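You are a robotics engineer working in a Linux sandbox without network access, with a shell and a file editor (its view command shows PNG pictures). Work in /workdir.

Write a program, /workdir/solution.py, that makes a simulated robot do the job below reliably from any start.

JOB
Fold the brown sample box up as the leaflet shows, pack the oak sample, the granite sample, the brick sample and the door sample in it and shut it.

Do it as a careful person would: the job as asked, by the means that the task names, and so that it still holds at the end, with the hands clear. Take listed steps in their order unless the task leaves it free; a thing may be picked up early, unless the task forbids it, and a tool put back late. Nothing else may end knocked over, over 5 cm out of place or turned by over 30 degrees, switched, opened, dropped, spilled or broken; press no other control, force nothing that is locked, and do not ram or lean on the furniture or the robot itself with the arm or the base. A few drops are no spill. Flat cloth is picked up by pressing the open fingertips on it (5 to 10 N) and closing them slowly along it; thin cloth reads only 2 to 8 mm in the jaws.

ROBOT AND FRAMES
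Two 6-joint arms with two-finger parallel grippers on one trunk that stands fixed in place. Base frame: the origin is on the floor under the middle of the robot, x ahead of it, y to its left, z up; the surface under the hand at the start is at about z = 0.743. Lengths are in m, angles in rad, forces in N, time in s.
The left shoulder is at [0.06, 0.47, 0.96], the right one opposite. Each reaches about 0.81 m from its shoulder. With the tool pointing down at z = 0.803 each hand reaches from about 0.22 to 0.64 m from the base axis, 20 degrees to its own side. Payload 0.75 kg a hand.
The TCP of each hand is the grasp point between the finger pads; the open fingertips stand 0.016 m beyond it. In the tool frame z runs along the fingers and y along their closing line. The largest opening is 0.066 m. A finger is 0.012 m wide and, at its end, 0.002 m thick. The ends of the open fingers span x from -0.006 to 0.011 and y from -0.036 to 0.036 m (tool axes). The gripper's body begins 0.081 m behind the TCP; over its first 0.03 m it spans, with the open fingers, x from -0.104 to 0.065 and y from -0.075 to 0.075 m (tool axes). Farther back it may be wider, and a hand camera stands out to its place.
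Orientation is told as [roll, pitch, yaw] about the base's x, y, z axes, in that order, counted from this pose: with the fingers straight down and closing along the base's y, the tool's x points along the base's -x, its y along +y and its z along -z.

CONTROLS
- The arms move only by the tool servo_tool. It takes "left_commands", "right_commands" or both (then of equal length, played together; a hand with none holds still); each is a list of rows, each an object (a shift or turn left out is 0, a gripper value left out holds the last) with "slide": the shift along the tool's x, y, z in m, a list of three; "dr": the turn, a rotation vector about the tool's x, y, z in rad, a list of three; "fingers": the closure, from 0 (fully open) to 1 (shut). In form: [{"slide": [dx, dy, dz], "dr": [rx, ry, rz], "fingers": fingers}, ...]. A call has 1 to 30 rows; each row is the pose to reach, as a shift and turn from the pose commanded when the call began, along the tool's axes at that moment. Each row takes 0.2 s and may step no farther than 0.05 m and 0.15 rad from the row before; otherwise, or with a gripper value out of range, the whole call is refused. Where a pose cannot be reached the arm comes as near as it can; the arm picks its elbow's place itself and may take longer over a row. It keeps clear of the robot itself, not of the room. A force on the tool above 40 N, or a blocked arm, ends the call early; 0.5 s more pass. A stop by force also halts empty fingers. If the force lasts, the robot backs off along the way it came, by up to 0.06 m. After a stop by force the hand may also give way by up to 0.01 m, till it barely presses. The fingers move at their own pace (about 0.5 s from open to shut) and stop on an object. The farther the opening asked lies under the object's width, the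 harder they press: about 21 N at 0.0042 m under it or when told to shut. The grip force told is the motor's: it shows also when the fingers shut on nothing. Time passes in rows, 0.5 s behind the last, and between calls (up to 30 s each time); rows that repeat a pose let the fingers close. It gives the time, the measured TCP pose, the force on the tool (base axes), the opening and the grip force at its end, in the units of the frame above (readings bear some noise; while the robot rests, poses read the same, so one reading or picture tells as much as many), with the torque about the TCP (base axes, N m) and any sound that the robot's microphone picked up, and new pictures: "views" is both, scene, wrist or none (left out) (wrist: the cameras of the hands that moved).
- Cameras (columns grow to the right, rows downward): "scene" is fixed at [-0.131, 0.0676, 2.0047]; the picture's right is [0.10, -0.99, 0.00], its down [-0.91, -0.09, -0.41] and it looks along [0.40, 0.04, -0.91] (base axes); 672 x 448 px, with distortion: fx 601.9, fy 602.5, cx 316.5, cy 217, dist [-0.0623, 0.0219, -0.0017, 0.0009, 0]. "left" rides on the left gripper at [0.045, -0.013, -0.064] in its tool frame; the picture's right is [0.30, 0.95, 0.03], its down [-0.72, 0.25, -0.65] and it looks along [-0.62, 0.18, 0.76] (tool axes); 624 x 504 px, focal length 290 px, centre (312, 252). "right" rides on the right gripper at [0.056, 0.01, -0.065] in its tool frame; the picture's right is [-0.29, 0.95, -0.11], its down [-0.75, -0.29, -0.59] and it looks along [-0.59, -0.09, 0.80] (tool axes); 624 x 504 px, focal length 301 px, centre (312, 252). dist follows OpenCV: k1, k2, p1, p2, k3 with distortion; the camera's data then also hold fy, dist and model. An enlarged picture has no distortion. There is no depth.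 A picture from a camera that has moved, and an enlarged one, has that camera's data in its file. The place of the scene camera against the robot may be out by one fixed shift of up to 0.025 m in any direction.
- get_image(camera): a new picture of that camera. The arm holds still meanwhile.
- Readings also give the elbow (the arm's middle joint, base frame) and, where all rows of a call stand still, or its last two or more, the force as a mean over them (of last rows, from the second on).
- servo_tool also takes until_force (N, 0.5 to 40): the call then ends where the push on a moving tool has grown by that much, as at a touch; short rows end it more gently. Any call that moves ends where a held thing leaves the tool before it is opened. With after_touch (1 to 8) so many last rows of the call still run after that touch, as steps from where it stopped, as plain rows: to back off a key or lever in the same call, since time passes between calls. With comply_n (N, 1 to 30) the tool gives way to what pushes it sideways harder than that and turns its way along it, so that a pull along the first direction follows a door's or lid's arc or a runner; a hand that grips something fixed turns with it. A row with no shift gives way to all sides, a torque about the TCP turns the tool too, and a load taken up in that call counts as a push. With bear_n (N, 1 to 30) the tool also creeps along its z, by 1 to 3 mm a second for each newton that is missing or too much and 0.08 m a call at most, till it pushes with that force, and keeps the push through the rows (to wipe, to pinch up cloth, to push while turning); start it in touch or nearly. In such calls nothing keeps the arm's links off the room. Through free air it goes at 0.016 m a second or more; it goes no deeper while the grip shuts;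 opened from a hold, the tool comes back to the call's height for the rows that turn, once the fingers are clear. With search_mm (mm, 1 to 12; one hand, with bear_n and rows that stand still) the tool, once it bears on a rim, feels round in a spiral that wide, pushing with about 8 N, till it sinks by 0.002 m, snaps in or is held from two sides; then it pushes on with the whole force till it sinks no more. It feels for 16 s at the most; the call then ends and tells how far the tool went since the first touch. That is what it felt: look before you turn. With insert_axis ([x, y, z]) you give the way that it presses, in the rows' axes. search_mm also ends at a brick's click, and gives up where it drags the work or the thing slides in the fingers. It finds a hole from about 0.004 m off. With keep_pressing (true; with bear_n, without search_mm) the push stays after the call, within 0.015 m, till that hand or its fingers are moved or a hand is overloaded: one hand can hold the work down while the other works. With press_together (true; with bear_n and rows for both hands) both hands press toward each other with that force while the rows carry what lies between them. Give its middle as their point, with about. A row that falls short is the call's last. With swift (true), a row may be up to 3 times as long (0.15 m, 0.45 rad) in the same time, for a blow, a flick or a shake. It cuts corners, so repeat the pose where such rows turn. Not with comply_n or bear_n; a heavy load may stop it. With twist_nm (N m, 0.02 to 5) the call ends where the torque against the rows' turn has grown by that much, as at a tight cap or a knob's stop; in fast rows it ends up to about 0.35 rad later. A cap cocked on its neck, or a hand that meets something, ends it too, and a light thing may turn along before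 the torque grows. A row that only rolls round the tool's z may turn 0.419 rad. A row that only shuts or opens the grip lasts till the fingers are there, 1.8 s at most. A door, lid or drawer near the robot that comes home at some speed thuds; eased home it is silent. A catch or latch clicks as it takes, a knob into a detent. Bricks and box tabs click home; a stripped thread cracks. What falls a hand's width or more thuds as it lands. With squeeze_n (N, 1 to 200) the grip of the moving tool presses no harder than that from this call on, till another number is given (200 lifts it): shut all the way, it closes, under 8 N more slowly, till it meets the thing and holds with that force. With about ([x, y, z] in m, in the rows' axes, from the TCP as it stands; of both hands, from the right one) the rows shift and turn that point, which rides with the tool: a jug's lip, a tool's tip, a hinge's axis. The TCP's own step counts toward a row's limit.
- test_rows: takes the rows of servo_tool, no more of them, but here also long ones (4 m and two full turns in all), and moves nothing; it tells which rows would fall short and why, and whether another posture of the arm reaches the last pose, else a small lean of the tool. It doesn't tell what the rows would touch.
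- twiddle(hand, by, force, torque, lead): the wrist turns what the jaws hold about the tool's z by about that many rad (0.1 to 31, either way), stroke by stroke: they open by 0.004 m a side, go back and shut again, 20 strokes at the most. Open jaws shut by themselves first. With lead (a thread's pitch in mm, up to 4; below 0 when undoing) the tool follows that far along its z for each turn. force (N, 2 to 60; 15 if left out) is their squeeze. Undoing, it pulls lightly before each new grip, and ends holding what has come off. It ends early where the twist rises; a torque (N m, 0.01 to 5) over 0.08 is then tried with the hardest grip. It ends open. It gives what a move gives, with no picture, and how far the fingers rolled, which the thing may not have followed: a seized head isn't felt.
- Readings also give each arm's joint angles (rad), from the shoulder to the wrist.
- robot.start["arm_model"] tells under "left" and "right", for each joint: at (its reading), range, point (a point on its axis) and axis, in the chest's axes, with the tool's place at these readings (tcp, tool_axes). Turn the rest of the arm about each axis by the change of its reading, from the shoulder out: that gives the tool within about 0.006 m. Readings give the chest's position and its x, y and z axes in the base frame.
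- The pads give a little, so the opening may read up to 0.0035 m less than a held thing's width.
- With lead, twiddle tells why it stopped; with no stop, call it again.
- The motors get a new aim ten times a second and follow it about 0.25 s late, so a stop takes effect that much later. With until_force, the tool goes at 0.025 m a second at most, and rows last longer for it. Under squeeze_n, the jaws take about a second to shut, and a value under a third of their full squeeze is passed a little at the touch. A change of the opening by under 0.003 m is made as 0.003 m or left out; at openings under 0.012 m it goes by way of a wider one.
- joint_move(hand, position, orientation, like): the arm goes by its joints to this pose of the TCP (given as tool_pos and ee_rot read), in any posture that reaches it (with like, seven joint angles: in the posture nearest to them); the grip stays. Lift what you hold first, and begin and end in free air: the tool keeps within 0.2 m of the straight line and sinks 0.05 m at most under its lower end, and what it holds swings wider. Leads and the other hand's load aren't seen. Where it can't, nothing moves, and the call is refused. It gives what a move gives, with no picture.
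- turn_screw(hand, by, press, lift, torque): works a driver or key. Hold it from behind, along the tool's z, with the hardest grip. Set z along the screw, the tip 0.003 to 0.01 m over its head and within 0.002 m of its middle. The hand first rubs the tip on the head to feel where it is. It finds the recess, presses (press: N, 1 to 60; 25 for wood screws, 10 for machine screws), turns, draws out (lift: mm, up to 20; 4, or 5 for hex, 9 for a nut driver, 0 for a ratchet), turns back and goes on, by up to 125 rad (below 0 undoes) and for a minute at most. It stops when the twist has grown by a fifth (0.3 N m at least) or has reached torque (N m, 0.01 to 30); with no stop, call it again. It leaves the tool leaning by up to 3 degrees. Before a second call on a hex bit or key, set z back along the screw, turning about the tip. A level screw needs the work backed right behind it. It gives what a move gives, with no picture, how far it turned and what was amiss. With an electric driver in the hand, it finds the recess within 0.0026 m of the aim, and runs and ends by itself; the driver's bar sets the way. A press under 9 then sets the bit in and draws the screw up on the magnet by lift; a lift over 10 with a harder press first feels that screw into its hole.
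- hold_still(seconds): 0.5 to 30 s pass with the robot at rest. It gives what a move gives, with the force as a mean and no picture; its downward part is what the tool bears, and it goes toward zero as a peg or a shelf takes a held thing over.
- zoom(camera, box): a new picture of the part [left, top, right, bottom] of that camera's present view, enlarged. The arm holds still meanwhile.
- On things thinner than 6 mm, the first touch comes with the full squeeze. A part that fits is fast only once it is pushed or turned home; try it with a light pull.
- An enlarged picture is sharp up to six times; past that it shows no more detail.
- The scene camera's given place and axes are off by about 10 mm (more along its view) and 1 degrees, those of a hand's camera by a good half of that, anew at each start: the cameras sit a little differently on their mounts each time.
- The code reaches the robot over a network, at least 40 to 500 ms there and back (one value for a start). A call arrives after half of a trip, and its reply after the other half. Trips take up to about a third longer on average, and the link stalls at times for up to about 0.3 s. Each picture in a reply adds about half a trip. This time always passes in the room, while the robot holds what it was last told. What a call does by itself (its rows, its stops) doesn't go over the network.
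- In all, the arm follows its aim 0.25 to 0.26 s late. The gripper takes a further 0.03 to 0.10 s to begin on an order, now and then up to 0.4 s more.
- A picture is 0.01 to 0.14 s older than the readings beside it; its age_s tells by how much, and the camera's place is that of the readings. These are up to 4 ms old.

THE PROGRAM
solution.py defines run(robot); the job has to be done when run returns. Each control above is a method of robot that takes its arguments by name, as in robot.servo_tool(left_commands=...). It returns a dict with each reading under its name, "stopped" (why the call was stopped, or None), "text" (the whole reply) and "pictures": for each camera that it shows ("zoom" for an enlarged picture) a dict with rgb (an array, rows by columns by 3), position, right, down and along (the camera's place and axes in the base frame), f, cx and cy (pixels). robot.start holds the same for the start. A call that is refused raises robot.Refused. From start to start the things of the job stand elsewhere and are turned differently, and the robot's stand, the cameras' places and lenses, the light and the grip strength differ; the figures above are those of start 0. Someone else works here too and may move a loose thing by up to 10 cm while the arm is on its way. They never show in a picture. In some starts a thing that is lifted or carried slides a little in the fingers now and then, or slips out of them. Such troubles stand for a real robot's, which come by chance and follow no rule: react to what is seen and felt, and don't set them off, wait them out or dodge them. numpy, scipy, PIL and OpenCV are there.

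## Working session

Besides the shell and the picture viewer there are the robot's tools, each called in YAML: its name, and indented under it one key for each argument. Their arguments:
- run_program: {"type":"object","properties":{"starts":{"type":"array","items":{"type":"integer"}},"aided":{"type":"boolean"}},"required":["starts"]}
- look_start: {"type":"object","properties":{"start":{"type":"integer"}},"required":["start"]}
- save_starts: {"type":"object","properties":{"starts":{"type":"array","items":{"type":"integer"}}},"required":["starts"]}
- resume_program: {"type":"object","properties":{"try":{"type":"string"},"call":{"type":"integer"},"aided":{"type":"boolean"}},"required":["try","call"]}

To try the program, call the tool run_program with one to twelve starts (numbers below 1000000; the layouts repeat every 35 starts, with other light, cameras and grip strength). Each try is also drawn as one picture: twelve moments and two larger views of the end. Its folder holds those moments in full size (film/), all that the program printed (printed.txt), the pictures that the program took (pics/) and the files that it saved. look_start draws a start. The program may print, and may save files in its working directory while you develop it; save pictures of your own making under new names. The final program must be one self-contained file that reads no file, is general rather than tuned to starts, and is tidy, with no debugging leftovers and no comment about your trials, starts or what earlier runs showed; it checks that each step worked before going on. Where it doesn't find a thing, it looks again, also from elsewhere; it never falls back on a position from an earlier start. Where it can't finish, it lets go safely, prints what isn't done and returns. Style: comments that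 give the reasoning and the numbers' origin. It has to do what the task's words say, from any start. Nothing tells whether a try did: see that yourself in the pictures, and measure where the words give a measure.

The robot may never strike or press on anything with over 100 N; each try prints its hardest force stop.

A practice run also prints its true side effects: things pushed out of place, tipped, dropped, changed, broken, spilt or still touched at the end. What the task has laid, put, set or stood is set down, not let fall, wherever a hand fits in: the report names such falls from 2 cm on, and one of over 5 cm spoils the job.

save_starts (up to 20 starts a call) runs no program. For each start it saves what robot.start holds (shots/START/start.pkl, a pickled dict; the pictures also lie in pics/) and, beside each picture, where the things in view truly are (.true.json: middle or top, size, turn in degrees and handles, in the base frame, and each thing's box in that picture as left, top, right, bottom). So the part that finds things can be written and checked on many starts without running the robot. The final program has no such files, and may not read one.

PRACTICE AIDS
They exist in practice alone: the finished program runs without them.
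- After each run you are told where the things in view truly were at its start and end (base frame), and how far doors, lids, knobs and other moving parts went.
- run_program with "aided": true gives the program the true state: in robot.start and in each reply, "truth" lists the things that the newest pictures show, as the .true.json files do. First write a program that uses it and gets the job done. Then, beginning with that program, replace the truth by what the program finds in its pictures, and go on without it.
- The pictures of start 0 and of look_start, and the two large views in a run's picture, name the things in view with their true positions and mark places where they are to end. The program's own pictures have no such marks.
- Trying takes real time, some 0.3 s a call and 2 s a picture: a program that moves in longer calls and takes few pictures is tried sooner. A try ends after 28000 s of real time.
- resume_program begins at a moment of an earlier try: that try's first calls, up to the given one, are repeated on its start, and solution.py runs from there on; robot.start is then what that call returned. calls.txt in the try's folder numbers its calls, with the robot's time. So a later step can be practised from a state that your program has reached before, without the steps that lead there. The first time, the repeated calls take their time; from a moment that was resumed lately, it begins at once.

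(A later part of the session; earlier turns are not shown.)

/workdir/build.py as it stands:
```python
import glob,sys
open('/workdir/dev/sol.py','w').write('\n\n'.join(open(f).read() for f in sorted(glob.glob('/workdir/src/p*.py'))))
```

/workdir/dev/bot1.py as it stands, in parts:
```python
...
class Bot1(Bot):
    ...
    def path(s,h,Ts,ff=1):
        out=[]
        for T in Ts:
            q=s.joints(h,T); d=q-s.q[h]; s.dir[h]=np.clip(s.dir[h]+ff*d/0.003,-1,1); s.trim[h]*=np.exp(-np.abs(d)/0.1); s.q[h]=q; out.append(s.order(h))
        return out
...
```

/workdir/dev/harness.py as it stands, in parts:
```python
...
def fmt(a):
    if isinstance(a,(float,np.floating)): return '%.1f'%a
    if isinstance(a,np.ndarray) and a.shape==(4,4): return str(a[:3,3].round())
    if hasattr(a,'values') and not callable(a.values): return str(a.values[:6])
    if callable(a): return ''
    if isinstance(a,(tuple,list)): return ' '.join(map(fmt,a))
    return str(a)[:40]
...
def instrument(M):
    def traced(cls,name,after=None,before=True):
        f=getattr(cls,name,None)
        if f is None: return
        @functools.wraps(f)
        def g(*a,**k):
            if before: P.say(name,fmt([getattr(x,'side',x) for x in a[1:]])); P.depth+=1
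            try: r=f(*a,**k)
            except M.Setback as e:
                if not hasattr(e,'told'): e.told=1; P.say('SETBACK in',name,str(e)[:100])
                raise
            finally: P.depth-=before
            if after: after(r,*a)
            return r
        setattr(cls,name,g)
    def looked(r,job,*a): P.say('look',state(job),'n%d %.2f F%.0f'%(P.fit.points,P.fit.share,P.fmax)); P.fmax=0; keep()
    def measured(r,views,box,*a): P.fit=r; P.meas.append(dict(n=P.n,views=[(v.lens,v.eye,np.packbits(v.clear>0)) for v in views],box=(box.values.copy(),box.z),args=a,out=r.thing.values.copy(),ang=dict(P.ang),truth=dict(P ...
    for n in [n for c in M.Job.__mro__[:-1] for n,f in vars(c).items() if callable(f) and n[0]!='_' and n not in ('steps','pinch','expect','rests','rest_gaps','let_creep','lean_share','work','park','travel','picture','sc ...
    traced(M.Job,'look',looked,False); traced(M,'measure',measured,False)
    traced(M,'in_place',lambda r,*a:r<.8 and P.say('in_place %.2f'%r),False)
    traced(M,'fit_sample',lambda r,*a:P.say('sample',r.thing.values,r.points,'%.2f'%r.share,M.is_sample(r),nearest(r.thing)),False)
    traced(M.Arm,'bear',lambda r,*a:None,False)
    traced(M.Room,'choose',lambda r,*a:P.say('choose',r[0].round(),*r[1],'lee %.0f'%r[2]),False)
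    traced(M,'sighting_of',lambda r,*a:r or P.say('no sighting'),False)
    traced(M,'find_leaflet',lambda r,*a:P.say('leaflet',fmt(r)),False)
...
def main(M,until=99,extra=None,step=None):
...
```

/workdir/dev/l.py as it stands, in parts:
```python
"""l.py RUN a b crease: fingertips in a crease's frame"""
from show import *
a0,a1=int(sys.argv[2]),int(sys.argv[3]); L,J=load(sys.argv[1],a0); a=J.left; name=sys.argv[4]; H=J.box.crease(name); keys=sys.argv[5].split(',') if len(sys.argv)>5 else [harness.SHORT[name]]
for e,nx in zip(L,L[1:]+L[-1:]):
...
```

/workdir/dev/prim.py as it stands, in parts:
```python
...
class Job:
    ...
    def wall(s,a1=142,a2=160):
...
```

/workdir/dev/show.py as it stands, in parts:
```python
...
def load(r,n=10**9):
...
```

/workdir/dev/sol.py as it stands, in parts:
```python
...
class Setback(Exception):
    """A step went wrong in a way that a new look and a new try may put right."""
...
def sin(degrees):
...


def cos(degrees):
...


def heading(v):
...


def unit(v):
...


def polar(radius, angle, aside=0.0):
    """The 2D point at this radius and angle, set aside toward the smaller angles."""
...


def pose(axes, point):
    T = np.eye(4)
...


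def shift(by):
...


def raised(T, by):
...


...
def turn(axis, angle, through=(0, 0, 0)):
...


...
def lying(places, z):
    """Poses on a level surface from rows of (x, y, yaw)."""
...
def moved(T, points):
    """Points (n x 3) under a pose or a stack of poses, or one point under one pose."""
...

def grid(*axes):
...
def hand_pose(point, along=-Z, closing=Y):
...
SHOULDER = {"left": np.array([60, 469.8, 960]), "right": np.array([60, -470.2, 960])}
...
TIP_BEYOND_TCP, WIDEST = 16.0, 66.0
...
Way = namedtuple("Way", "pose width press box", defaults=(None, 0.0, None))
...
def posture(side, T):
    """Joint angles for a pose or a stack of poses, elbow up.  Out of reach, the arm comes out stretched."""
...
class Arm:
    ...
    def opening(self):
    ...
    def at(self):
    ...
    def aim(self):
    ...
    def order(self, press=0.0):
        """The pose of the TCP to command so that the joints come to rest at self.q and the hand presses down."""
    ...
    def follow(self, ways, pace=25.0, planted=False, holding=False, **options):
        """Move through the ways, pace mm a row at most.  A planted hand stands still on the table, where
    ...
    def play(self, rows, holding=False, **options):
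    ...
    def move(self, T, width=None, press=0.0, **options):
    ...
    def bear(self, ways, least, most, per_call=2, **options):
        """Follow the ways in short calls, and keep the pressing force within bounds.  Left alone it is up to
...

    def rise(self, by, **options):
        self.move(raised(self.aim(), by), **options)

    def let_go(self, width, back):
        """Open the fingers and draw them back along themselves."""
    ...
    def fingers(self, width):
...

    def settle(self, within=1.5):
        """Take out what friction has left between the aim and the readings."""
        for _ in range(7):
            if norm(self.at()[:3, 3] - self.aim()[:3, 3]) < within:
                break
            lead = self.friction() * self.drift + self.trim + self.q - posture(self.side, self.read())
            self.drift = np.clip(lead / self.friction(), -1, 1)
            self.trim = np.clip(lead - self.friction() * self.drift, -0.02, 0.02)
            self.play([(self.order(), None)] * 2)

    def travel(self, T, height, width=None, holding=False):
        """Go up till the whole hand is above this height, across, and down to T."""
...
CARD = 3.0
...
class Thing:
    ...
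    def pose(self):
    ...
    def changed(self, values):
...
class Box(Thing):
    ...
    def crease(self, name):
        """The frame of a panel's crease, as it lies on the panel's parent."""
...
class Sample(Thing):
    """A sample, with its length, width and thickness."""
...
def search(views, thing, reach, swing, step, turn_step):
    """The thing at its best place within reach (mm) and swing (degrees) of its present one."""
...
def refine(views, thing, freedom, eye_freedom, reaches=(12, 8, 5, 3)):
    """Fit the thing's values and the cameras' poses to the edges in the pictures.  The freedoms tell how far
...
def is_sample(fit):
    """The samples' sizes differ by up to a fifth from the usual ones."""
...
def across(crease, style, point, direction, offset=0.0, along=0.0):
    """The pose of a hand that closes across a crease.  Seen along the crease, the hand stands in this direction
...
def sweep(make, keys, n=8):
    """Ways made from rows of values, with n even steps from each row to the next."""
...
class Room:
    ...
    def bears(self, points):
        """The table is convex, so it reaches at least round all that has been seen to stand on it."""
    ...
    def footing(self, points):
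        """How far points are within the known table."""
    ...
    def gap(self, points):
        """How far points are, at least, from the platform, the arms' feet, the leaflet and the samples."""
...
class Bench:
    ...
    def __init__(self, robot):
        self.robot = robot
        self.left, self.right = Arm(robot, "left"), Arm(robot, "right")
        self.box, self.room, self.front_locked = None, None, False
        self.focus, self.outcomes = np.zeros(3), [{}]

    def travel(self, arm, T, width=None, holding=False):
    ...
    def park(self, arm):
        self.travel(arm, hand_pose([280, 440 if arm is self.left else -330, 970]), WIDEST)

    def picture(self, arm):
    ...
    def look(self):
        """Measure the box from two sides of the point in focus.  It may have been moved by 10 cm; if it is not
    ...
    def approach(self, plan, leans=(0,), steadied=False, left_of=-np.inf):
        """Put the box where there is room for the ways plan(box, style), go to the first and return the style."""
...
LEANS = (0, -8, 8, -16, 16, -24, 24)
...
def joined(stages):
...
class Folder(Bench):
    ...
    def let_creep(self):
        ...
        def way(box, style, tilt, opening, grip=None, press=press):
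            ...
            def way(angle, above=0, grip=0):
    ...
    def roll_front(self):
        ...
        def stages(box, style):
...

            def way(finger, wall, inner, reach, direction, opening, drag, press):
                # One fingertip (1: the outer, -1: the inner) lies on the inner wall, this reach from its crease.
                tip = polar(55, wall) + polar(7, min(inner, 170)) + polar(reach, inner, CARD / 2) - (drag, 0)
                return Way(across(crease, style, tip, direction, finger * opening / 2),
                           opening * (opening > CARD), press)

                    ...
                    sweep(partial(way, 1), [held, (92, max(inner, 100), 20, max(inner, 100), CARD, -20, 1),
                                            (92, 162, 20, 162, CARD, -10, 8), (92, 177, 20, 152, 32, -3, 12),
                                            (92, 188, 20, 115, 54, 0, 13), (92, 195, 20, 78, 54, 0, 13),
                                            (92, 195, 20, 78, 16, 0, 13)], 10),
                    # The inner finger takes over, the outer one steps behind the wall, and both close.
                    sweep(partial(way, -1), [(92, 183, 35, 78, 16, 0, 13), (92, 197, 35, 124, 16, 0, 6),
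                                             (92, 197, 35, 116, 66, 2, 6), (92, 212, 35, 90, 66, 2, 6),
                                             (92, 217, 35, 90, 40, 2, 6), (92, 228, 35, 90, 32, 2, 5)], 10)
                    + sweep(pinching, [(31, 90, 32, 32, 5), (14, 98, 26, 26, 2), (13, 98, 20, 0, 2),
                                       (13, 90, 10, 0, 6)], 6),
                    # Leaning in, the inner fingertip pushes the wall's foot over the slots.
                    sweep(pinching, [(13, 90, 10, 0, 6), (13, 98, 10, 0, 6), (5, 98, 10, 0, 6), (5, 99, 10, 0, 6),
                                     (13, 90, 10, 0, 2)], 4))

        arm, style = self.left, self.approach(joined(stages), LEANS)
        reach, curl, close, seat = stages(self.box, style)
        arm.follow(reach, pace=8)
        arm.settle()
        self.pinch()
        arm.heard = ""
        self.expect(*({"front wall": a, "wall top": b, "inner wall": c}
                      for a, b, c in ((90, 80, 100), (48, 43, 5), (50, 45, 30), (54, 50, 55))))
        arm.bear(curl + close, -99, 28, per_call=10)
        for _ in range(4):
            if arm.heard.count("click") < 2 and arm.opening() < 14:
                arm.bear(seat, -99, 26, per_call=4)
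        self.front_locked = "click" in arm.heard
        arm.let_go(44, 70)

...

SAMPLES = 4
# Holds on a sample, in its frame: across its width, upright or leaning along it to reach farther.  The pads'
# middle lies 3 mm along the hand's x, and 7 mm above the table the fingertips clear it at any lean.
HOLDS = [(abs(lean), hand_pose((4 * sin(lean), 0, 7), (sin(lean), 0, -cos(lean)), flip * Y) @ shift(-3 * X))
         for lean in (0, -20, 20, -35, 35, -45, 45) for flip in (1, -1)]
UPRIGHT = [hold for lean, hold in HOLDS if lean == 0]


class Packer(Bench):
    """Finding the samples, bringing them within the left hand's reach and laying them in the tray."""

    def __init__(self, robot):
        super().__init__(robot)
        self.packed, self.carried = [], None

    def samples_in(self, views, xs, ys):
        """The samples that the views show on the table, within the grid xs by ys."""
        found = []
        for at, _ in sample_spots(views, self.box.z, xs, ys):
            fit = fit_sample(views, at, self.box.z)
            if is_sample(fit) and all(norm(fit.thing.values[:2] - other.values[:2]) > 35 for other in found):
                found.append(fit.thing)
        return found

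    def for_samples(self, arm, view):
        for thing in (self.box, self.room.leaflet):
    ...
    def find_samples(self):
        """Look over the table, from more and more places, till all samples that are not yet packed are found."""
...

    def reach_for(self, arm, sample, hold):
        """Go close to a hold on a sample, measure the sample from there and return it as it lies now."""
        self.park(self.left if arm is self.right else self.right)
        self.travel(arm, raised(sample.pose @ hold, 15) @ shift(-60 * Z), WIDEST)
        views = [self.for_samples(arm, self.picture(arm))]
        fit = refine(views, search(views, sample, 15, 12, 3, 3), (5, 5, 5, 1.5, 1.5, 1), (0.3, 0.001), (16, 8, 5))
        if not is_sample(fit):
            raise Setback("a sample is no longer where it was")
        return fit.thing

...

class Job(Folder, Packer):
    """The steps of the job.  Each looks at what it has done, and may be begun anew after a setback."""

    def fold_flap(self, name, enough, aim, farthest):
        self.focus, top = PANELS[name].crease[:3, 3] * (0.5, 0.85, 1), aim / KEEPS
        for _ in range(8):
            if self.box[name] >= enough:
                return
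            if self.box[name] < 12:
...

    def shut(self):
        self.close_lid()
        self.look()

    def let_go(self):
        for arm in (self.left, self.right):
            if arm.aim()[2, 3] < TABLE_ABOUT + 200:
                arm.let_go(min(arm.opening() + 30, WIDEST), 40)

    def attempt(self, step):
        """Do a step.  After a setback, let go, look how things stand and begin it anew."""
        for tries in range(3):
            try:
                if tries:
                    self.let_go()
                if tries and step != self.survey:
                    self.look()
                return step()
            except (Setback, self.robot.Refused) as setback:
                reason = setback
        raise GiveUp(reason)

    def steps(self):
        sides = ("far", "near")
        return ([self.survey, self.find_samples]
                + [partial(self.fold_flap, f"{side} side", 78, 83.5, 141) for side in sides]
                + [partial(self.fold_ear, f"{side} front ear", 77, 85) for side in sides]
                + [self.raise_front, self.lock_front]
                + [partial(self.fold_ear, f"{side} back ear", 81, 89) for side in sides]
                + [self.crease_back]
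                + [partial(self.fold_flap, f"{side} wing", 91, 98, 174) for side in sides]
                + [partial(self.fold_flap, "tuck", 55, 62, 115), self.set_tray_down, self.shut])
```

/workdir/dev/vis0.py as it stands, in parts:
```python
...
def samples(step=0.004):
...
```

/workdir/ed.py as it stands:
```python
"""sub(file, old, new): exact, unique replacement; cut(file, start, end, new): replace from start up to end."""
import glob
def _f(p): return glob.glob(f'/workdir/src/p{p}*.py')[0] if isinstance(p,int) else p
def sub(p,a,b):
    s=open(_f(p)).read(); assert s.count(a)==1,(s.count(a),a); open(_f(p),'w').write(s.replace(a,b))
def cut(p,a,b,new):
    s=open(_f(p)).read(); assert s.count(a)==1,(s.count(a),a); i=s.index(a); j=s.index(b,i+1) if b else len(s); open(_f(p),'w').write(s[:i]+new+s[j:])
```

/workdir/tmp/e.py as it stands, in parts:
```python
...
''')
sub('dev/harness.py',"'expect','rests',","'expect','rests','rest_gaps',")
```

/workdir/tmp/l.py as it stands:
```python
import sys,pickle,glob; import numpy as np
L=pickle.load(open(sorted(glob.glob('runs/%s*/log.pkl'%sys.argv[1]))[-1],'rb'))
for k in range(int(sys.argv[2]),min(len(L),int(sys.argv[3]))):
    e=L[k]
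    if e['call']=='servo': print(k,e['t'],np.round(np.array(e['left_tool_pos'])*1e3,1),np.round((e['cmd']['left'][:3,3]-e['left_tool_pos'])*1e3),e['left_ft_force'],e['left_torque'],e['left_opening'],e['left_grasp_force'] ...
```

```bash
cd /workdir && python3 - <<'E'
from ed import *
sub(2,'''    def rise(self''','''    def keep_height(self, ways, press):
        """Follow the ways in short calls, pressing as hard as it takes to keep the fingertips down on them."""
        for k in range(0, len(ways), 4):
            self.follow([way._replace(press=press) for way in ways[k:k + 4]])
            press = np.clip(press + 1.2 * (self.at() - self.aim())[2, 3], 0, 25)  # The arm gives 1 mm to 1.2 N.

    def rise(self''')
cut(8,'''            def way(finger, wall''','''                    + sweep(pinching, [(31''','''            def way(finger, wall, inner, reach, direction, opening, drag=-4, press=0):
                # One fingertip (1: the outer, -1: the inner) lies on the inner wall, this reach from its crease.
                tip = polar(55, wall) + polar(7, min(inner, 150)) + polar(reach, inner, CARD / 2) - (drag, 0)
                return Way(across(crease, style, tip, direction, finger * opening / 2),
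                           opening * (opening > CARD), press)

            def pinching(height, direction, opening, grip, press):
                return Way(across(crease, style, (0, height), direction, opening / 2), grip, press)

            upright, curled = max(inner, 100), (92, 162, 20, 162, CARD, -10, 8)
            return ([way(1, wall, inner, reach, inner, CARD, 0)._replace(width=30) for reach in (70, 20)],
                    # Curl it over in the grip, till it slopes so little that a fingertip does not slide on it.
                    sweep(partial(way, 1), [(wall, inner, 20, inner, CARD, 0, 0),
                                            (92, upright, 20, upright, CARD, -20, 1), curled], 10),
                    # It is kept level while the inner finger slips out from under it and takes over, and the
                    # outer one steps down behind the wall.
                    sweep(partial(way, 1, 92), [curled[1:6], (178, 20, 152, 32, -4), (181, 20, 115, 56, -4),
                                                (181, 20, 68, 56, -4), (181, 20, 68, 14, -4)])
                    + sweep(partial(way, -1, 92), [(172, 33, 68, 14), (181, 33, 90, 14), (181, 33, 115, 14)], 4)
                    + sweep(partial(way, -1, 92), [(181, 33, 115, 14), (181, 33, 108, 66), (184, 33, 72, 66)]),
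                    sweep(partial(way, -1, 92), [(184, 33, 72, 66, -4, 4), (190, 33, 75, 38, -2, 4),
                                                 (215, 33, 88, 33, 0, 5), (230, 35, 90, 30, 0, 5)])
''')
sub(8,'''[(31, 90, 32, 32, 5), (14''','''[(31, 90, 30, 30, 5), (14''')
sub(8,'''reach, curl, close, seat = ''','''reach, curl, change, close, seat = ''')
sub(8,'''        arm.bear(curl + close, -99, 28, per_call=10)
''','''        arm.follow(curl)
        arm.keep_height(change, 10)
        arm.bear(close, -99, 28, per_call=6)
''')
sub(8,"(48, 43, 5), (50, 45, 30), (54, 50, 55)","(45, 25, 35), (48, 40, 5), (52, 45, 55)")
E
python3 build.py; cat > tmp/a.py <<'E'
from show import *
L,J=load('069_start11',67); a=J.right
for e in L:
    if e['call']=='servo_tool' and e['right_ft_force'][2]>5:
        a.reply=e; print(e['n'],(a.at()[:3,3]-Z*J.box.z).round(),np.round(e['right_ft_force']))
E
./py tmp/a.py
```

```text
71 [ 385. -134.   17.] [-1. -1. 11.]
72 [ 385. -134.   17.] [-0. -1. 16.]
73 [ 385. -134.   17.] [-1. -1. 15.]
75 [ 361. -158.   17.] [6. 6. 8.]
83 [ 423. -222.   19.] [-1. -2. 10.]
84 [ 423. -222.   19.] [-2. -1. 19.]
85 [ 423. -222.   19.] [-4. -2. 19.]
87 [ 395. -243.   19.] [6. 4. 7.]
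96 [ 523. -222.   22.] [-6. -3. 13.]
97 [ 524. -222.   21.] [-3. -1. 18.]
98 [ 524. -222.   22.] [-4. -1. 17.]
99 [ 499. -237.   22.] [6. 2. 7.]
100 [ 493. -242.   22.] [ 6.  4. 11.]
112 [624. -74.  25.] [-6. -4. 14.]
113 [624. -74.  25.] [-1. -1. 18.]
114 [624. -74.  25.] [-2. -0. 18.]
115 [600. -92.  26.] [7. 5. 9.]
116 [596. -96.  26.] [5. 5. 8.]
```

resume_program:
  try: "067_start14"
  call: 278
  aided: true

```text
start 14: the program ran to its end; ended at 992 s after 128 calls; force stops 2, the hardest at 46 N; side effects: sample box inner is still touched; picture: runs/070_start14/film.png
truly, at the start (base frame, m): brown sample box middle [0.447, 0.251, 0.747], turned -31.0 degrees; oak sample middle [0.422, -0.026, 0.756], turned 108.0 degrees; brown sample box inside top [0.448, 0.253, 0.749], turned -31.0 degrees; granite sample middle [0.342, -0.046, 0.756], turned -63.0 degrees; brick sample middle [0.534, -0.006, 0.755], turned 133.0 degrees; door sample middle [0.494, -0.169, 0.755], turned -30.0 degrees; brown sample box front wall middle [0.391, 0.157, 0.747], turned to -0.0 degrees (shut 90.0, open 0.0); brown sample box wall top middle [0.375, 0.131, 0.747], turned to -0.0 degrees (shut 90.0, open 0.0); brown sample box left front ear middle [0.285, 0.223, 0.747], turned to -0.0 degrees (shut 90.0, open 0.0); brown sample box inner wall middle [0.359, 0.105, 0.747], turned to -0.0 degrees (shut 90.0, open 0.0); brown sample box left side middle [0.341, 0.315, 0.747], turned to 0.0 degrees (shut 90.0, open 0.0); brown sample box right front ear middle [0.498, 0.095, 0.747], turned to -0.0 degrees (shut 90.0, open 0.0); brown sample box right side middle [0.554, 0.187, 0.747], turned to 0.0 degrees (shut 90.0, open 0.0); brown sample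 box back wall middle [0.503, 0.345, 0.747], turned to -0.0 degrees (shut 90.0, open 0.0); brown sample box left back ear middle [0.396, 0.407, 0.747], turned to 0.0 degrees (shut 90.0, open 0.0); brown sample box right back ear middle [0.609, 0.28, 0.747], turned to 0.0 degrees (shut 90.0, open 0.0)
truly, at the end (base frame, m): brown sample box middle [0.502, 0.32, 0.749], turned -26.0 degrees; oak sample middle [0.422, -0.026, 0.756], turned 108.0 degrees; brown sample box inside top [0.502, 0.322, 0.75], turned -26.0 degrees; granite sample middle [0.342, -0.046, 0.756], turned -63.0 degrees; brick sample middle [0.534, -0.006, 0.755], turned 133.0 degrees; door sample middle [0.494, -0.169, 0.755], turned -30.0 degrees; brown sample box inner wall middle [0.46, 0.235, 0.799], turned to 84.3 degrees (shut 90.0, open 0.0); brown sample box front wall middle [0.457, 0.229, 0.767], turned to 46.1 degrees (shut 90.0, open 0.0); brown sample box left front ear middle [0.406, 0.278, 0.774], turned to 87.4 degrees (shut 90.0, open 0.0); brown sample box right front ear middle [0.527, 0.219, 0.774], turned to 87.4 degrees (shut 90.0, open 0.0); brown sample box left side middle [0.415, 0.362, 0.776], turned to 90.5 degrees (shut 90.0, open 0.0); brown sample box right side middle [0.588, 0.277, 0.776], turned to 90.5 degrees (shut 90.0, open 0.0); brown sample box back wall middle [0.55, 0.418, 0.75], turned to -1.6 degrees (shut 90.0, open 0.0); brown sample box left back ear middle [0.462, 0.459, 0.778], turned to -1.1 degrees (shut 90.0, open 0.0); brown sample box right back ear middle [0.636, 0.374, 0.778], turned to -1.0 degrees (shut 90.0, open 0.0); brown sample box lid middle [0.596, 0.512, 0.748], turned to -0.5 degrees (shut 90.0, open 0.0)
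truly, parts that move: brown sample box front wall turns from 90 (shut) to 0 (open) degrees: -0 at the start, -0 to 91.5 on the way, 46.1 at the end; brown sample box wall top turns from 90 (shut) to 0 (open) degrees: -0 at the start, -0 to 60.9 on the way, 38.3 at the end; brown sample box left front ear turns from 90 (shut) to 0 (open) degrees: -0 at the start, -0 to 97.8 on the way, 87.4 at the end; brown sample box inner wall turns from 90 (shut) to 0 (open) degrees: -0 at the start, -0 to 123.1 on the way, 84.3 at the end; brown sample box left side turns from 90 (shut) to 0 (open) degrees: 0 at the start, 0 to 90.5 on the way, 90.5 at the end; brown sample box right front ear turns from 90 (shut) to 0 (open) degrees: -0 at the start, -0 to 97.9 on the way, 87.4 at the end; brown sample box right side turns from 90 (shut) to 0 (open) degrees: 0 at the start, 0 to 90.5 on the way, 90.5 at the end; brown sample box back wall turns from 90 (shut) to 0 (open) degrees: -0 at the start, -4.2 to 1.2 on the way, -1.6 at the end
```

```bash
cd /workdir && ./lg 070; ./py dev/l.py 070_start14 283 316 "front wall" fw,wt,iw,rs,rfe | sed 's/ t0//'
```

```text
== 070_start14
roll_front; left!; left!; left!; ! heard: thud; @338 454 252 -26 fw=51/52 wt=46/30 iw=53/70 rs=83/82 ls=82/82 rfe=100/83 lfe=83/83 0.99 F21
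@338 SETBACK in lock_front the inner wall's tabs have not clicked home; @342 453 251 -26 0.98 F6
roll_front; in_place 0.73; STOP force left 46; @374 SETBACK in bear force left 46
@381 475 290 -26 wt=48/35 0.98 F26; roll_front; STOP force left 40; @406 SETBACK in bear force left 40
@406 FAILED [('run', 93), ('attempt', 1585)] GiveUp(Setback('force left 40; real 272s cpu 22s
283 in 55,60.5 out 57,59.2 a48 e1,-1 F5,6,0 o1.9 g28 47 1 0 80 82 B-85,7,-1
284 in -16,65.7 out -16,67.5 a158 e1,2 F-0,-9,18 o2.0 g28 91 42 27 80 98 B-78,10,-1
285 in -17,64.0 out -17,65.9 a162 e0,0 F-1,-8,18 o2.0 g28 92 43 29 80 98 B-77,11,-1
286 in -23,47.4 out -17,61.7 a157 e2,-3 F1,2,8 o15.5 g5 91 42 45 81 97 B-77,11,-1
287 in -33,35.8 out -19,62.5 a153 e4,0 F2,3,5 o29.9 g4 91 44 40 81 97 B-79,11,-1
288 in -46,32.2 out -20,61.7 a138 e4,2 F1,5,6 o39.6 g4 91 44 43 81 97 B-79,11,-1
289 in -68,33.7 out -21,60.7 a120 e2,1 F-0,5,7 o54.1 g2 91 45 45 82 97 B-80,10,-1
290 in -80,52.9 out -23,60.6 a98 e0,1 F-0,1,6 o57.1 g1 91 46 46 82 97 B-81,8,-1
291 in -77,72.6 out -23,57.3 a74 e1,-2 F0,-5,13 o56.4 g0 91 42 60 82 95 B-81,8,-1
292 in -63,71.7 out -27,57.0 a68 e-2,-3 F-3,-4,7 o39.3 g0 91 44 57 82 96 B-81,8,-1
293 in -46,65.0 out -29,58.0 a68 e-5,-2 F-2,-3,6 o18.5 g0 89 45 54 83 93 B-81,8,-1
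294 in -38,63.0 out -24,60.4 a79 e-1,1 F0,5,1 o13.4 g0 85 45 54 82 89 B-81,10,-1
295 in -38,60.4 out -25,63.4 a102 e-1,1 F0,3,2 o13.6 g0 85 44 54 82 89 B-81,9,-1
296 in -39,55.5 out -20,63.8 a114 e-2,-4 F-3,4,1 o20.4 g0 86 46 56 82 89 B-79,6,-1
297 in -40,59.3 out 4,75.9 a111 e-3,-0 F-2,-0,0 o46.9 g0 84 45 55 82 88 B-80,7,-1
298 in -37,61.9 out 26,77.5 a104 e-1,3 F1,-0,0 o65.5 g0 82 44 55 82 88 B-78,10,-1
299 in -39,56.8 out 27,51.7 a86 e-2,-1 F-2,-4,2 o65.6 g0 83 46 56 82 88 B-77,8,-1
300 in -38,57.0 out 24,37.0 a72 e-1,-0 F-3,-5,2 o65.6 g1 84 46 56 82 88 B-77,8,-1
301 in -36,53.3 out 11,39.9 a74 e3,-2 F2,6,-1 o48.6 g2 87 45 59 82 90 B-78,6,-1
302 in -35,48.7 out 2,42.4 a80 e4,-0 F1,4,4 o37.1 g2 91 42 70 83 94 B-85,7,-1
303 in -31,43.2 out 2,42.1 a88 e5,3 F1,-1,9 o33.0 g2 91 39 85 84 93 B-85,7,-1
304 in -29,34.2 out 2,34.0 a90 e4,1 F-1,-2,12 o30.4 g4 90 38 100 85 92 B-85,7,-1
305 in -24,19.5 out 3,22.0 a95 e3,2 F0,0,2 o26.9 g4 90 46 109 86 90 B-86,6,-1
306 in -23,17.1 out 3,19.7 a96 e0,-2 F1,1,6 o26.7 g4 89 46 111 87 90 B-86,6,-1
307 in -22,7.1 out -1,9.9 a98 e-1,-3 F-1,-2,0 o20.6 g5 90 45 122 87 90 B-90,4,-1
308 in -16,6.4 out -5,7.8 a98 e1,-1 F0,-3,2 o10.5 g12 91 55 123 87 90 B-94,4,-0 t1
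309 in -11,9.2 out -2,9.6 a93 e0,-3 F-1,-4,2 o8.2 g26 90 58 121 88 90 B-89,3,2 t1
310 in -10,5.1 out -2,5.1 a90 e-1,-8 F-1,-5,2 o8.2 g27 90 59 121 88 90 B-89,1,-0
311 in -9,5.9 out -0,6.8 a96 e0,-6 F1,4,-0 o8.7 g28 90 60 120 88 90 B-88,2,-0 t1
312 in -9,3.5 out -0,4.8 a98 e0,-2 F-0,-3,15 o9.4 g28 90 60 119 88 90 B-89,3,-1
313 in -9,3.2 out 0,4.6 a98 e0,-0 F-0,-4,20 o9.5 g28 90 60 119 88 90 B-89,3,-1
314 in -10,5.5 out -1,5.9 a92 e-0,-5 F-0,-0,-3 o8.3 g27 90 60 119 88 90 B-89,3,-0
315 in -9,8.7 out -1,8.6 a90 e0,-4 F-0,1,-4 o8.2 g27 90 60 120 88 90 B-88,3,5 t1
316 in -10,5.9 out -2,6.8 a96 e-1,-6 F1,5,-0 o8.5 g28 90 60 119 88 90 B-89,3,-0 t1
```

```bash
cd /workdir && python3 - <<'E'
from ed import *
sub(8,"polar(7, min(inner, 150))","polar(7, min(inner, 168))")
cut(8,'''            upright, curled = max''','''                    + sweep(pinching, [(31''','''            upright, curled = max(inner, 100), (92, 162, 12, 162, CARD, -10, 8)
            return ([way(1, wall, inner, reach, inner, CARD, 0)._replace(width=30) for reach in (70, 12)],
                    # Curl it over in the grip, till it slopes so little that a fingertip does not slide on it.
                    sweep(partial(way, 1), [(wall, inner, 12, inner, CARD, 0, 0),
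                                            (92, upright, 12, upright, CARD, -20, 1), curled], 10),
                    # The outer finger presses it level while the inner one slips out from under it.  It presses
                    # close to the two creases, so that the first bends too: else the tabs would stay too high.
                    sweep(partial(way, 1, 92), [curled[1:6], (178, 11, 152, 32, -4), (184, 11, 115, 60, -4),
                                                (184, 11, 62, 60, -4), (184, 11, 62, 18, -4), (184, 11, 88, 18, -4)]),
                    # The inner finger takes over, the outer one steps down behind the wall, and both close.
                    sweep(partial(way, -1, 92), [(182, 29, 90, 18), (186, 29, 118, 18), (186, 29, 110, 66),
                                                 (188, 29, 72, 66)]),
                    sweep(partial(way, -1, 92), [(188, 29, 72, 66, -4, 5), (192, 29, 75, 42, -2, 5),
                                                 (215, 31, 88, 37, 0, 6), (230, 35, 90, 32, 0, 6)])
''')
sub(8,'''[(31, 90, 30, 30, 5), (14''','''[(31, 90, 32, 32, 5), (14''')
sub(8,'''reach, curl, change, close, seat = ''','''reach, curl, level, change, close, seat = ''')
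sub(8,'''        arm.keep_height(change, 10)
''','''        arm.keep_height(level, 10)
        arm.keep_height(change, 9)
''')
E
python3 build.py
cat > solution.py <<'E'
import sys; sys.path.insert(0,'/workdir/dev')
import sol, harness
sol.Job.attempt=lambda s,f:f()
run=harness.main(sol,until=8)
E
```

```text
(no output)
```

resume_program:
  try: "067_start14"
  call: 278
  aided: true

```text
start 14: the program ran to its end; ended at 831 s after 44 calls; force stops 0; side effects: none; picture: runs/071_start14/film.png
truly, at the start (base frame, m): brown sample box middle [0.447, 0.251, 0.747], turned -31.0 degrees; oak sample middle [0.422, -0.026, 0.756], turned 108.0 degrees; brown sample box inside top [0.448, 0.253, 0.749], turned -31.0 degrees; granite sample middle [0.342, -0.046, 0.756], turned -63.0 degrees; brick sample middle [0.534, -0.006, 0.755], turned 133.0 degrees; door sample middle [0.494, -0.169, 0.755], turned -30.0 degrees; brown sample box front wall middle [0.391, 0.157, 0.747], turned to -0.0 degrees (shut 90.0, open 0.0); brown sample box wall top middle [0.375, 0.131, 0.747], turned to -0.0 degrees (shut 90.0, open 0.0); brown sample box left front ear middle [0.285, 0.223, 0.747], turned to -0.0 degrees (shut 90.0, open 0.0); brown sample box inner wall middle [0.359, 0.105, 0.747], turned to -0.0 degrees (shut 90.0, open 0.0); brown sample box left side middle [0.341, 0.315, 0.747], turned to 0.0 degrees (shut 90.0, open 0.0); brown sample box right front ear middle [0.498, 0.095, 0.747], turned to -0.0 degrees (shut 90.0, open 0.0); brown sample box right side middle [0.554, 0.187, 0.747], turned to 0.0 degrees (shut 90.0, open 0.0); brown sample box back wall middle [0.503, 0.345, 0.747], turned to -0.0 degrees (shut 90.0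, open 0.0); brown sample box left back ear middle [0.396, 0.407, 0.747], turned to 0.0 degrees (shut 90.0, open 0.0); brown sample box right back ear middle [0.609, 0.28, 0.747], turned to 0.0 degrees (shut 90.0, open 0.0)
truly, at the end (base frame, m): brown sample box middle [0.469, 0.261, 0.747], turned -27.0 degrees; oak sample middle [0.422, -0.026, 0.756], turned 108.0 degrees; brown sample box inside top [0.47, 0.262, 0.749], turned -27.0 degrees; granite sample middle [0.342, -0.046, 0.756], turned -63.0 degrees; brick sample middle [0.534, -0.006, 0.755], turned 133.0 degrees; door sample middle [0.494, -0.169, 0.755], turned -30.0 degrees; brown sample box wall top middle [0.434, 0.19, 0.803], turned to 78.9 degrees (shut 90.0, open 0.0); brown sample box front wall middle [0.433, 0.187, 0.775], turned to 89.6 degrees (shut 90.0, open 0.0); brown sample box inner wall middle [0.436, 0.194, 0.776], turned to 100.2 degrees (shut 90.0, open 0.0); brown sample box left front ear middle [0.374, 0.221, 0.775], turned to 89.6 degrees (shut 90.0, open 0.0); brown sample box left side middle [0.383, 0.304, 0.775], turned to 88.8 degrees (shut 90.0, open 0.0); brown sample box right side middle [0.556, 0.217, 0.775], turned to 88.9 degrees (shut 90.0, open 0.0); brown sample box left back ear middle [0.43, 0.401, 0.775], turned to -1.1 degrees (shut 90.0, open 0.0); brown sample box back wall middle [0.518, 0.358, 0.747], turned to 0.0 degrees (shut 90.0, open 0.0); brown sample box right back ear middle [0.605, 0.313, 0.775], turned to -1.1 degrees (shut 90.0, open 0.0); brown sample box lid middle [0.565, 0.451, 0.747], turned to -0.0 degrees (shut 90.0, open 0.0)
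truly, parts that move: brown sample box front wall turns from 90 (shut) to 0 (open) degrees: -0 at the start, -0 to 91.6 on the way, 89.6 at the end; brown sample box wall top turns from 90 (shut) to 0 (open) degrees: -0 at the start, -0 to 96.1 on the way, 78.9 at the end; brown sample box left front ear turns from 90 (shut) to 0 (open) degrees: -0 at the start, -0 to 98.7 on the way, 89.6 at the end; brown sample box inner wall turns from 90 (shut) to 0 (open) degrees: -0 at the start, -0 to 111.6 on the way, 100.2 at the end; brown sample box left side turns from 90 (shut) to 0 (open) degrees: 0 at the start, 0 to 89.9 on the way, 88.8 at the end; brown sample box right front ear turns from 90 (shut) to 0 (open) degrees: -0 at the start, -0 to 98.7 on the way, 89.6 at the end; brown sample box right side turns from 90 (shut) to 0 (open) degrees: 0 at the start, 0 to 89.9 on the way, 88.9 at the end; brown sample box back wall turns from 90 (shut) to 0 (open) degrees: -0 at the start, -1.4 to 0.9 on the way, 0 at the end
```

```bash
cd /workdir && ./lg 071; ./py dev/l.py 071_start14 283 316 "front wall" fw,wt,iw,rs,rfe | sed 's/ t0//'
```

```text
== 071_start14
roll_front; ! heard: click, click; @322 460 260 -26 fw=90/90 wt=86/79 iw=102/100 rs=89/89 ls=89/89 rfe=100/90 lfe=84/90 0.95 F33
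@322 DONE 460 260 -26; real 98s cpu 6s
283 in 39,64.9 out 61,44.8 a48 e-0,0 F4,6,-3 o29.9 g0 49 1 0 80 82 B-85,7,-1
284 in 49,55.0 out 50,53.7 a48 e-0,-0 F2,3,-0 o1.9 g28 47 0 0 80 82 B-85,7,-1
285 in -9,62.8 out -9,64.6 a159 e1,3 F-1,-10,21 o1.9 g28 92 42 26 80 98 B-77,11,-1
286 in -9,62.3 out -9,64.1 a162 e1,2 F0,-9,19 o1.9 g28 92 44 27 80 98 B-77,11,-1
287 in -15,48.9 out -9,63.8 a157 e2,2 F1,3,12 o16.2 g7 92 46 23 81 98 B-78,13,-1
288 in -24,35.7 out -9,63.2 a152 e5,3 F1,-0,17 o31.1 g9 92 48 24 81 98 B-78,13,-1
289 in -40,29.4 out -10,62.7 a138 e5,4 F2,2,18 o44.9 g8 92 49 26 82 99 B-78,13,-1
290 in -59,33.6 out -11,61.5 a120 e6,4 F2,5,20 o55.4 g7 91 51 31 82 99 B-79,13,-1
291 in -72,53.7 out -12,60.3 a96 e4,3 F2,4,19 o60.4 g2 91 53 37 83 98 B-79,11,-1
292 in -66,80.0 out -12,59.8 a70 e5,2 F-2,-5,30 o58.0 g0 91 56 36 84 99 B-79,11,-1
293 in -50,78.5 out -13,59.5 a63 e3,1 F-1,-6,31 o41.7 g0 91 58 36 84 99 B-81,11,-1
294 in -33,68.1 out -14,58.5 a63 e2,1 F-3,-8,32 o20.7 g0 91 59 38 85 98 B-82,10,-1
295 in -30,63.4 out -14,58.2 a72 e2,1 F2,5,21 o16.7 g0 91 61 39 85 98 B-82,10,-1
296 in -32,59.4 out -15,57.8 a85 e1,1 F-0,10,19 o17.5 g0 91 62 38 86 98 B-82,8,-1
297 in -32,57.9 out -15,57.3 a88 e1,0 F1,9,18 o17.7 g0 91 63 38 86 98 B-82,8,-1
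298 in -33,55.6 out -16,58.7 a100 e0,-1 F1,4,4 o17.7 g0 91 65 33 86 96 B-83,7,-1
299 in -33,49.5 out -17,56.6 a114 e1,-6 F-0,-1,5 o17.3 g0 91 66 43 86 95 B-83,4,-1
300 in -35,53.9 out -3,68.9 a115 e-2,-1 F-1,0,1 o35.4 g0 87 67 37 86 90 B-83,5,-1
301 in -36,56.1 out 19,77.8 a111 e-3,1 F-1,2,-1 o59.8 g0 85 66 36 85 89 B-82,8,-1
302 in -36,54.9 out 30,61.7 a96 e-2,0 F-3,-4,5 o66.0 g0 85 64 38 85 89 B-81,8,-1
303 in -36,53.7 out 28,38.7 a77 e-3,-0 F-2,-5,4 o66.0 g0 85 64 39 85 89 B-81,8,-1
304 in -36,53.3 out 27,33.2 a72 e-2,-0 F-3,-4,3 o66.0 g1 85 65 39 85 89 B-81,8,-1
305 in -34,50.5 out 14,36.2 a74 e0,-2 F2,7,1 o50.8 g1 87 65 41 85 90 B-78,8,-1
306 in -34,45.3 out 6,38.1 a80 e2,-2 F2,4,2 o41.1 g3 90 67 46 86 94 B-81,6,-1
307 in -31,38.8 out 6,37.7 a88 e4,0 F1,2,5 o36.6 g2 91 68 57 87 94 B-81,6,-1
308 in -31,26.6 out 1,26.4 a90 e2,-5 F1,2,5 o31.3 g1 89 86 58 89 90 B-87,6,-1
309 in -26,14.4 out 0,16.8 a95 e1,-3 F-0,-1,6 o26.7 g2 89 96 62 90 90 B-89,6,-1
310 in -17,12.2 out -3,14.3 a98 e1,1 F-0,-1,10 o15.0 g13 90 70 104 89 90 B-91,7,-1
311 in -13,12.7 out -5,13.0 a92 e-2,0 F-1,-3,9 o8.3 g26 90 68 112 89 90 B-92,7,-1
312 in -13,12.5 out -5,12.5 a90 e-4,-1 F-2,-4,12 o8.2 g26 90 69 112 89 90 B-92,7,-1
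313 in -13,11.8 out -4,12.6 a95 e-4,-0 F0,5,2 o8.8 g28 90 74 106 89 90 B-92,7,-1
314 in -13,11.0 out -3,12.3 a98 e-3,5 F-3,-7,23 o9.5 g28 90 78 103 89 90 B-92,7,-1
315 in -13,10.7 out -3,12.2 a98 e-3,7 F-2,-12,25 o9.9 g28 90 79 101 89 90 B-92,7,-1
316 in -8,15.4 out -0,15.8 a92 e1,5 F-1,-3,0 o8.3 g27 90 79 101 89 90 B-87,8,1 t1
```

```bash
cd /workdir && python3 - <<'E'
from ed import *
cut(8,'''                    + sweep(pinching, [(31''','''        arm, style = self.left, self.approach(joined(stages), LEANS)
        reach, curl''','''                    + sweep(pinching, [(31, 90, 32, 32, 5), (18, 96, 27, 27, 2)], 6),
                    sweep(pinching, [(18, 96, 27, 27, 2), (15, 98, 20, 0, 2), (15, 90, 10, 0, 4)], 6),
                    # Leaning in and pressing, the inner fingertip drags the tabs down into their slots.
                    sweep(pinching, [(15, 90, 10, 0, 4), (13, 98, 10, 0, 6), (5, 98, 10, 0, 6), (5, 99, 10, 0, 6),
                                     (13, 90, 10, 0, 2)], 4),
                    sweep(pinching, [(13, 90, 18, 18, 0)] * 2 + [(19, 90, 18, 18, 0)] + [(19, 90, 10, 0, 0)] * 2, 3))

''')
sub(8,'''reach, curl, level, change, close, seat = ''','''reach, curl, level, change, lower, close, seat, new_grip = ''')
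cut(8,'''        arm.bear(close, -99, 28''','''        self.front_locked =''','''        arm.bear(lower, -99, 28, per_call=6)
        self.let_creep()
        arm.bear(close, -99, 28, per_call=6)
        for ways in [seat] + [new_grip + seat] * 3:
            if arm.heard.count("click") < 2 and arm.opening() < 14:
                arm.bear(ways, -99, 26, per_call=4)
''')
cut(9,'''SAMPLES = 4''','''class Packer''','''SAMPLES = 4
# Holds on a sample, in its frame: across its width, upright or leaning along it to reach farther, and tilted by as
# much as its thickness allows.  The pads' middle lies 3 mm along the hand's x.
HOLDS = np.array([shift((4 * sin(lean), 0, 7 + abs(tilt) / 3)) @ turn(X, tilt)
                  @ hand_pose((0, 0, 0), (sin(lean), 0, -cos(lean)), flip * Y) @ shift(-3 * X)
                  for tilt, lean, flip in product((0, -10, 10), (0, -20, 20, -35, 35, -45, 45), (1, -1))])
UPRIGHT = HOLDS[:2]


def slant(poses):
    return np.degrees(np.arccos(-poses[..., 2, 2]))


def with_run_up(poses):
    """Each pose, after the one from which the hand sees what it is about to take."""
    return np.stack([raised(poses, 15) @ shift(-60 * Z), poses], -3)


def slot(number, width):
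    """A sample's pose in the tray.  Two by two, they leave 14 mm for a finger and 9 mm for the lid's wings."""
    x, y = ((1, 1), (-1, 1), (1, -1), (-1, -1))[number]
    return shift((43 * x, 1.5 + (width / 2 + 7) * y, CARD))


''')
cut(9,'''    def reach_for(''','''class Job(''','''    def free_round(self, points):
        """How far points on the table are from the box, from all else and from the table's known edge."""
        corners = moved(inv(self.box.pose), self.box.corners())[:, :2]
        local = moved(inv(self.box.pose), points)[..., :2]
        from_box = np.maximum(corners.min(0) - local, local - corners.max(0)).max(-1)
        return np.minimum.reduce([from_box, self.room.gap(points), self.room.footing(points) + 40])

    def reach_for(self, arm, sample, hold):
        """Go close to a hold on a sample, measure the sample from there and return it as it lies now."""
        self.park(self.left if arm is self.right else self.right)
        self.travel(arm, with_run_up(sample.pose @ hold)[0], WIDEST)
        views = [self.for_samples(arm, self.picture(arm))]
        fit = refine(views, search(views, sample, 15, 12, 3, 3), (5, 5, 5, 1.5, 1.5, 1), (0.3, 0.001), (16, 8, 5))
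        if not is_sample(fit):
            raise Setback("a sample is no longer where it was")
        return fit.thing

    def take(self, arm, sample, hold):
        sample = self.reach_for(arm, sample, hold)
        grasp, width = sample.pose @ hold, sample.values[4]
        arm.move(grasp @ shift(-30 * Z), pace=12)
        arm.settle(2)
        arm.move(grasp, pace=7)
        arm.squeeze = 200
        arm.fingers(0)
        if abs(arm.opening() + 1.5 - width) > 7:
            raise Setback("the fingers have not got hold of a sample")
        self.carried = (arm, grasp)

    def carry(self, arm, T):
        """Carry the held sample over the tray's walls, and lower it till it bears."""
        behind_lid = moved(inv(self.box.pose), self.carried[1][:3, 3])[1] > 60
        arm.travel(raised(T, 65), self.box.z + (200 if behind_lid else 76), holding=True)
        arm.settle(holding=True)
        arm.move(raised(T, 12), pace=10, holding=True)
        arm.follow([Way(T, None, 3)] * 2, pace=4, holding=True)

    def release(self, arm):
        self.carried = None
        arm.let_go(min(arm.opening() + 10, WIDEST), 60)

    def fetch(self, arm, sample, hold):
        """Lay a sample where the left hand can take it upright."""
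        places = grid(range(250, 521, 20), range(-100, 301, 20), range(0, 360, 30))
        poses = lying(places, sample.z)
        leeway = np.minimum.reduce([self.room.leeway(arm, with_run_up(poses @ hold)),
                                    self.room.leeway(self.left, with_run_up(poses[:, None] @ UPRIGHT)).max(1) - 5,
                                    self.free_round(poses[:, :3, 3]) - 50])
        if leeway.max() < 0:
            raise Setback("there is no room to hand a sample over")
        turning = abs(posture(arm.side, poses @ hold) - posture(arm.side, sample.pose @ hold)).sum(1)
        place = places[(np.minimum(3 * leeway, 60) - 4 * turning).argmax()]
        self.take(arm, sample, hold)
        self.carry(arm, lying(place, sample.z) @ hold)
        self.release(arm)
        return sample.changed(np.r_[place, sample.values[3:]])

    def draw_near(self, sample):
        """Draw a sample that cannot be gripped 45 mm toward the table's middle: with the fingertips hooked behind
        it or, failing room for that, pressed on it, where they slip by about half the way."""
        options, at = [], sample.pose[:3, 3]
        for arm, lean, flip, aside, hooked in product((self.left, self.right), (-20, 0, 20, 35, 45), (1, -1),
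                                                      (-60, -30, 0, 30, 60), (True, False)):
            outward = unit((at - SHOULDER[arm.side]) * (1, 1, 0))
            way = np.r_[polar(1, heading((380, 0, 0) - at) + aside), 0]
            behind = abs(way @ sample.pose[:3, :2]) @ sample.values[3:5] / 2 + 16 + max(lean, 0) / 4 if hooked else 8
            start = hand_pose(at - behind * way + (9 if hooked else sample.values[5]) * Z,
                              outward * sin(lean) - Z * cos(lean), flip * np.cross(Z, outward))
            end = shift((45 + 15 * hooked) * way) @ start
            leeway = min(self.room.leeway(arm, np.r_[with_run_up(start), [end]]), self.free_round(at + 45 * way) - 40)
            worth = min(3 * leeway, 15) + 12 * hooked - abs(aside) / 10 - abs(lean) / 20
            options.append((worth, leeway, arm, inv(sample.pose) @ [start, end], 0 if hooked else 14))
        _, leeway, arm, touches, press = max(options, key=lambda option: option[0])
        if leeway < -6:
            raise Setback("a sample lies out of reach")
        start, end = self.reach_for(arm, sample, touches[0]).pose @ touches
        arm.follow([Way(raised(start, 25), 16)] * 3 + [Way(start)] + [Way(start, None, press)] * 2, pace=8)
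        arm.move(end, press=press, pace=8)
        arm.rise(40, pace=8)

    def lay_in_tray(self, sample, hold):
        arm = self.left
        self.take(arm, sample, hold)
        place = self.box.pose @ slot(len(self.packed), arm.opening() + 1.5)
        self.carry(arm, place @ UPRIGHT[self.room.leeway(arm, with_run_up(place @ UPRIGHT)).argmax()])
        if (arm.at() - arm.aim())[2, 3] > 8:
            raise Setback("a sample does not go down into the tray")
        self.release(arm)
        self.packed.append(Sample(np.r_[place[:2, 3], self.box.values[2], sample.values[3:]], place[2, 3]))

    def handle(self, sample):
        """Take a sample one stage on: into the tray if the left hand can take it upright, else nearer."""
        for arm, holds in ((self.left, UPRIGHT), (self.right, HOLDS), (self.left, HOLDS)):
            leeway = self.room.leeway(arm, with_run_up(sample.pose @ holds))
            if leeway.max() > -4:
                hold = holds[(np.minimum(2 * leeway, 20) - slant(holds) / 6 - 50 * abs(holds[:, 2, 1])).argmax()]
                if holds is UPRIGHT:
                    self.lay_in_tray(sample, hold)
                else:
                    self.room.samples.append(self.fetch(arm, sample, hold))
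                return
        self.draw_near(sample)


''')
sub(2,'''    def settle(self, within=1.5):''','''    def settle(self, within=1.5, holding=False):''')
sub(2,'''self.play([(self.order(), None)] * 2)''','''self.play([(self.order(), None)] * 2, holding)''')
sub(7,'''        self.travel(arm, hand_pose([280, 440 if arm is self.left else -330, 970]), WIDEST)''','''        T = hand_pose([280, 440 if arm is self.left else -330, 970])
        if norm((arm.aim() - T)[:3, 3]) > 20:
            self.travel(arm, T, WIDEST)''')
sub(9,'''    def shut(self):
''','''    def place_tray(self):
        def over_slots(box, style):
            grasps = [box.pose @ slot(number, 50) @ UPRIGHT[int(style.flip < 0)] for number in range(SAMPLES)]
            return [Way(raised(T, height), WIDEST) for T in grasps for height in (100, 0)]

        self.focus = 20 * Z
        self.approach(over_slots, left_of=110)

    def pack(self, count):
        """Go on till this many samples are in the tray, always with the one nearest to the left arm."""
        for _ in range(10):
            if len(self.packed) + len(self.room.samples) < SAMPLES:
                self.find_samples()
            if len(self.packed) >= count:
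                self.look()
                return
            if not self.room.samples:
                raise Setback("a sample was not found")
            self.room.samples.sort(key=lambda sample: norm(sample.values[:2] - SHOULDER["left"][:2]))
            self.handle(self.room.samples.pop(0))
        raise Setback("a sample could not be brought to the tray")

    def shut(self):
        self.focus = 40 * Z
''')
sub(9,'''    def let_go(self):
''','''    def let_go(self):
        """Free both hands.  A sample that is still held is laid back where it was taken."""
        if self.carried and self.carried[0].opening() > 12:
            self.carry(*self.carried)
        self.carried = None
''')
sub(9,'''                if tries and step != self.survey:
''','''                if tries and step != self.survey:
                    self.park(self.right)
''')
sub(9,'''self.set_tray_down, self.shut])''','''self.set_tray_down, self.place_tray]
                + [self.find_samples] + [partial(self.pack, count + 1) for count in range(SAMPLES)] + [self.shut])''')
sub('dev/harness.py',"'rest_gaps',","'rest_gaps','free_round','release','reach_for','handle',")
sub('dev/harness.py',"    if hasattr(a,'values') and not callable(a.values): return str(a.values[:6])","    if hasattr(a,'values') and not callable(a.values): return str(a.values[:3].round())")
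E
python3 build.py
cat > solution.py <<'E'
import sys; sys.path.insert(0,'/workdir/dev')
import sol, harness
run=harness.main(sol)
E
cat dev/fake.py
```

```text
"""An ideal robot with crude pictures; the box does just what the program expects."""
from show import *; import sol, harness, os, traceback
class Fake:
    class Refused(Exception): pass
    def __init__(s,i):
        s.start,s.B,s.T=shot(i); s.arms={h:Arm(s,h) for h in SHOULDER}; s.C={h:a.read()@shift(-16*Z) for h,a in s.arms.items()}; s.o=dict(left=66,right=66); s.t=0
    def reply(s):
        r=dict(t=s.t,stopped=None,text='heard: click'*('roll_front' in str(traceback.extract_stack()) and s.o['left']>60),pictures={})
        for h,C in s.C.items():
            if hasattr(harness.P,'job'): C=chain(h,getattr(harness.P.job,h).q)[0]@shift(-16*Z) 
            r.update({h+'_tool_pos':C[:3,3]/1e3,h+'_ee_rot':Rotation.from_matrix(C[:3,:3]@HAND_DOWN).as_euler('xyz'),h+'_opening':s.o[h]/1e3,h+'_ft_force':[0,0,7*(C[2,3]-16<s.B.z+3.5)],h+'_torque':[0,0,0],h+'_grasp_force':0})
        return r
    def servo_tool(s,**k):
        for h in SHOULDER:
            last=np.zeros(6); rows=k.get(h+'_commands',[]); assert len(rows)<=30
            for r in rows:
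                v=np.r_[r['slide'],r['dr']]; assert norm(v[:3]-last[:3])<.05 and (Rotation.from_rotvec(v[3:])*Rotation.from_rotvec(last[3:]).inv()).magnitude()<.15; last=v; s.t+=.2
                if 'fingers' in r: s.o[h]=max(8 if 'swing_tray' in str(traceback.extract_stack()) else 2,66*(1-r['fingers']))
            s.C[h]=s.C[h]@nudge(last*[1e3,1e3,1e3,1,1,1])
        s.t+=.7; return s.reply()
    def joint_move(s,**k): return s.reply()
    def hold_still(s,**k): return s.reply()
    def get_image(s,camera):
        r=s.reply(); p=dict(s.start['pictures'][camera]); j=harness.P.job
        if camera!='scene':
            a=getattr(j,camera); v=View(p,chain(camera,a.q)[0]@a.mount); im=np.zeros((504,624,3),np.uint8)+np.uint8([70,90,110]); b=j.box if harness.P.step else s.B
            S=[moved(b.pose,x) for x in b.solids()]
            for x in sorted(S,key=lambda x:x[:,2].mean()): cv2.fillConvexPoly(im,cv2.convexHull((v.pixels(x)*8).astype(np.int32)),(np.array([160,120,75])*(.6+.4*abs(x[1,2]-x[0,2])/3)).tolist(),8,3)
            for x in samples_of(s.T,s.B.z): cv2.fillConvexPoly(im,cv2.convexHull((v.pixels(x.corners())*8).astype(np.int32)),(60,160,70),8,3)
            p.update(rgb=im,position=v.eye[:3,3]/1e3,right=v.eye[:3,0],down=v.eye[:3,1],along=v.eye[:3,2])
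        r['pictures']={camera:p}; return r
if __name__=='__main__':
    fl=sol.find_leaflet; sol.find_leaflet=lambda v,c,b:fl(v[-1:],c[-1:],b)
    os.makedirs('/workdir/tmp/fake',exist_ok=True); os.chdir('/workdir/tmp/fake'); run=harness.main(sol,until=int(os.environ.get('U',99)))
    for i in sys.argv[1:]: run(Fake(int(i))); print(open('log.txt').read())
```

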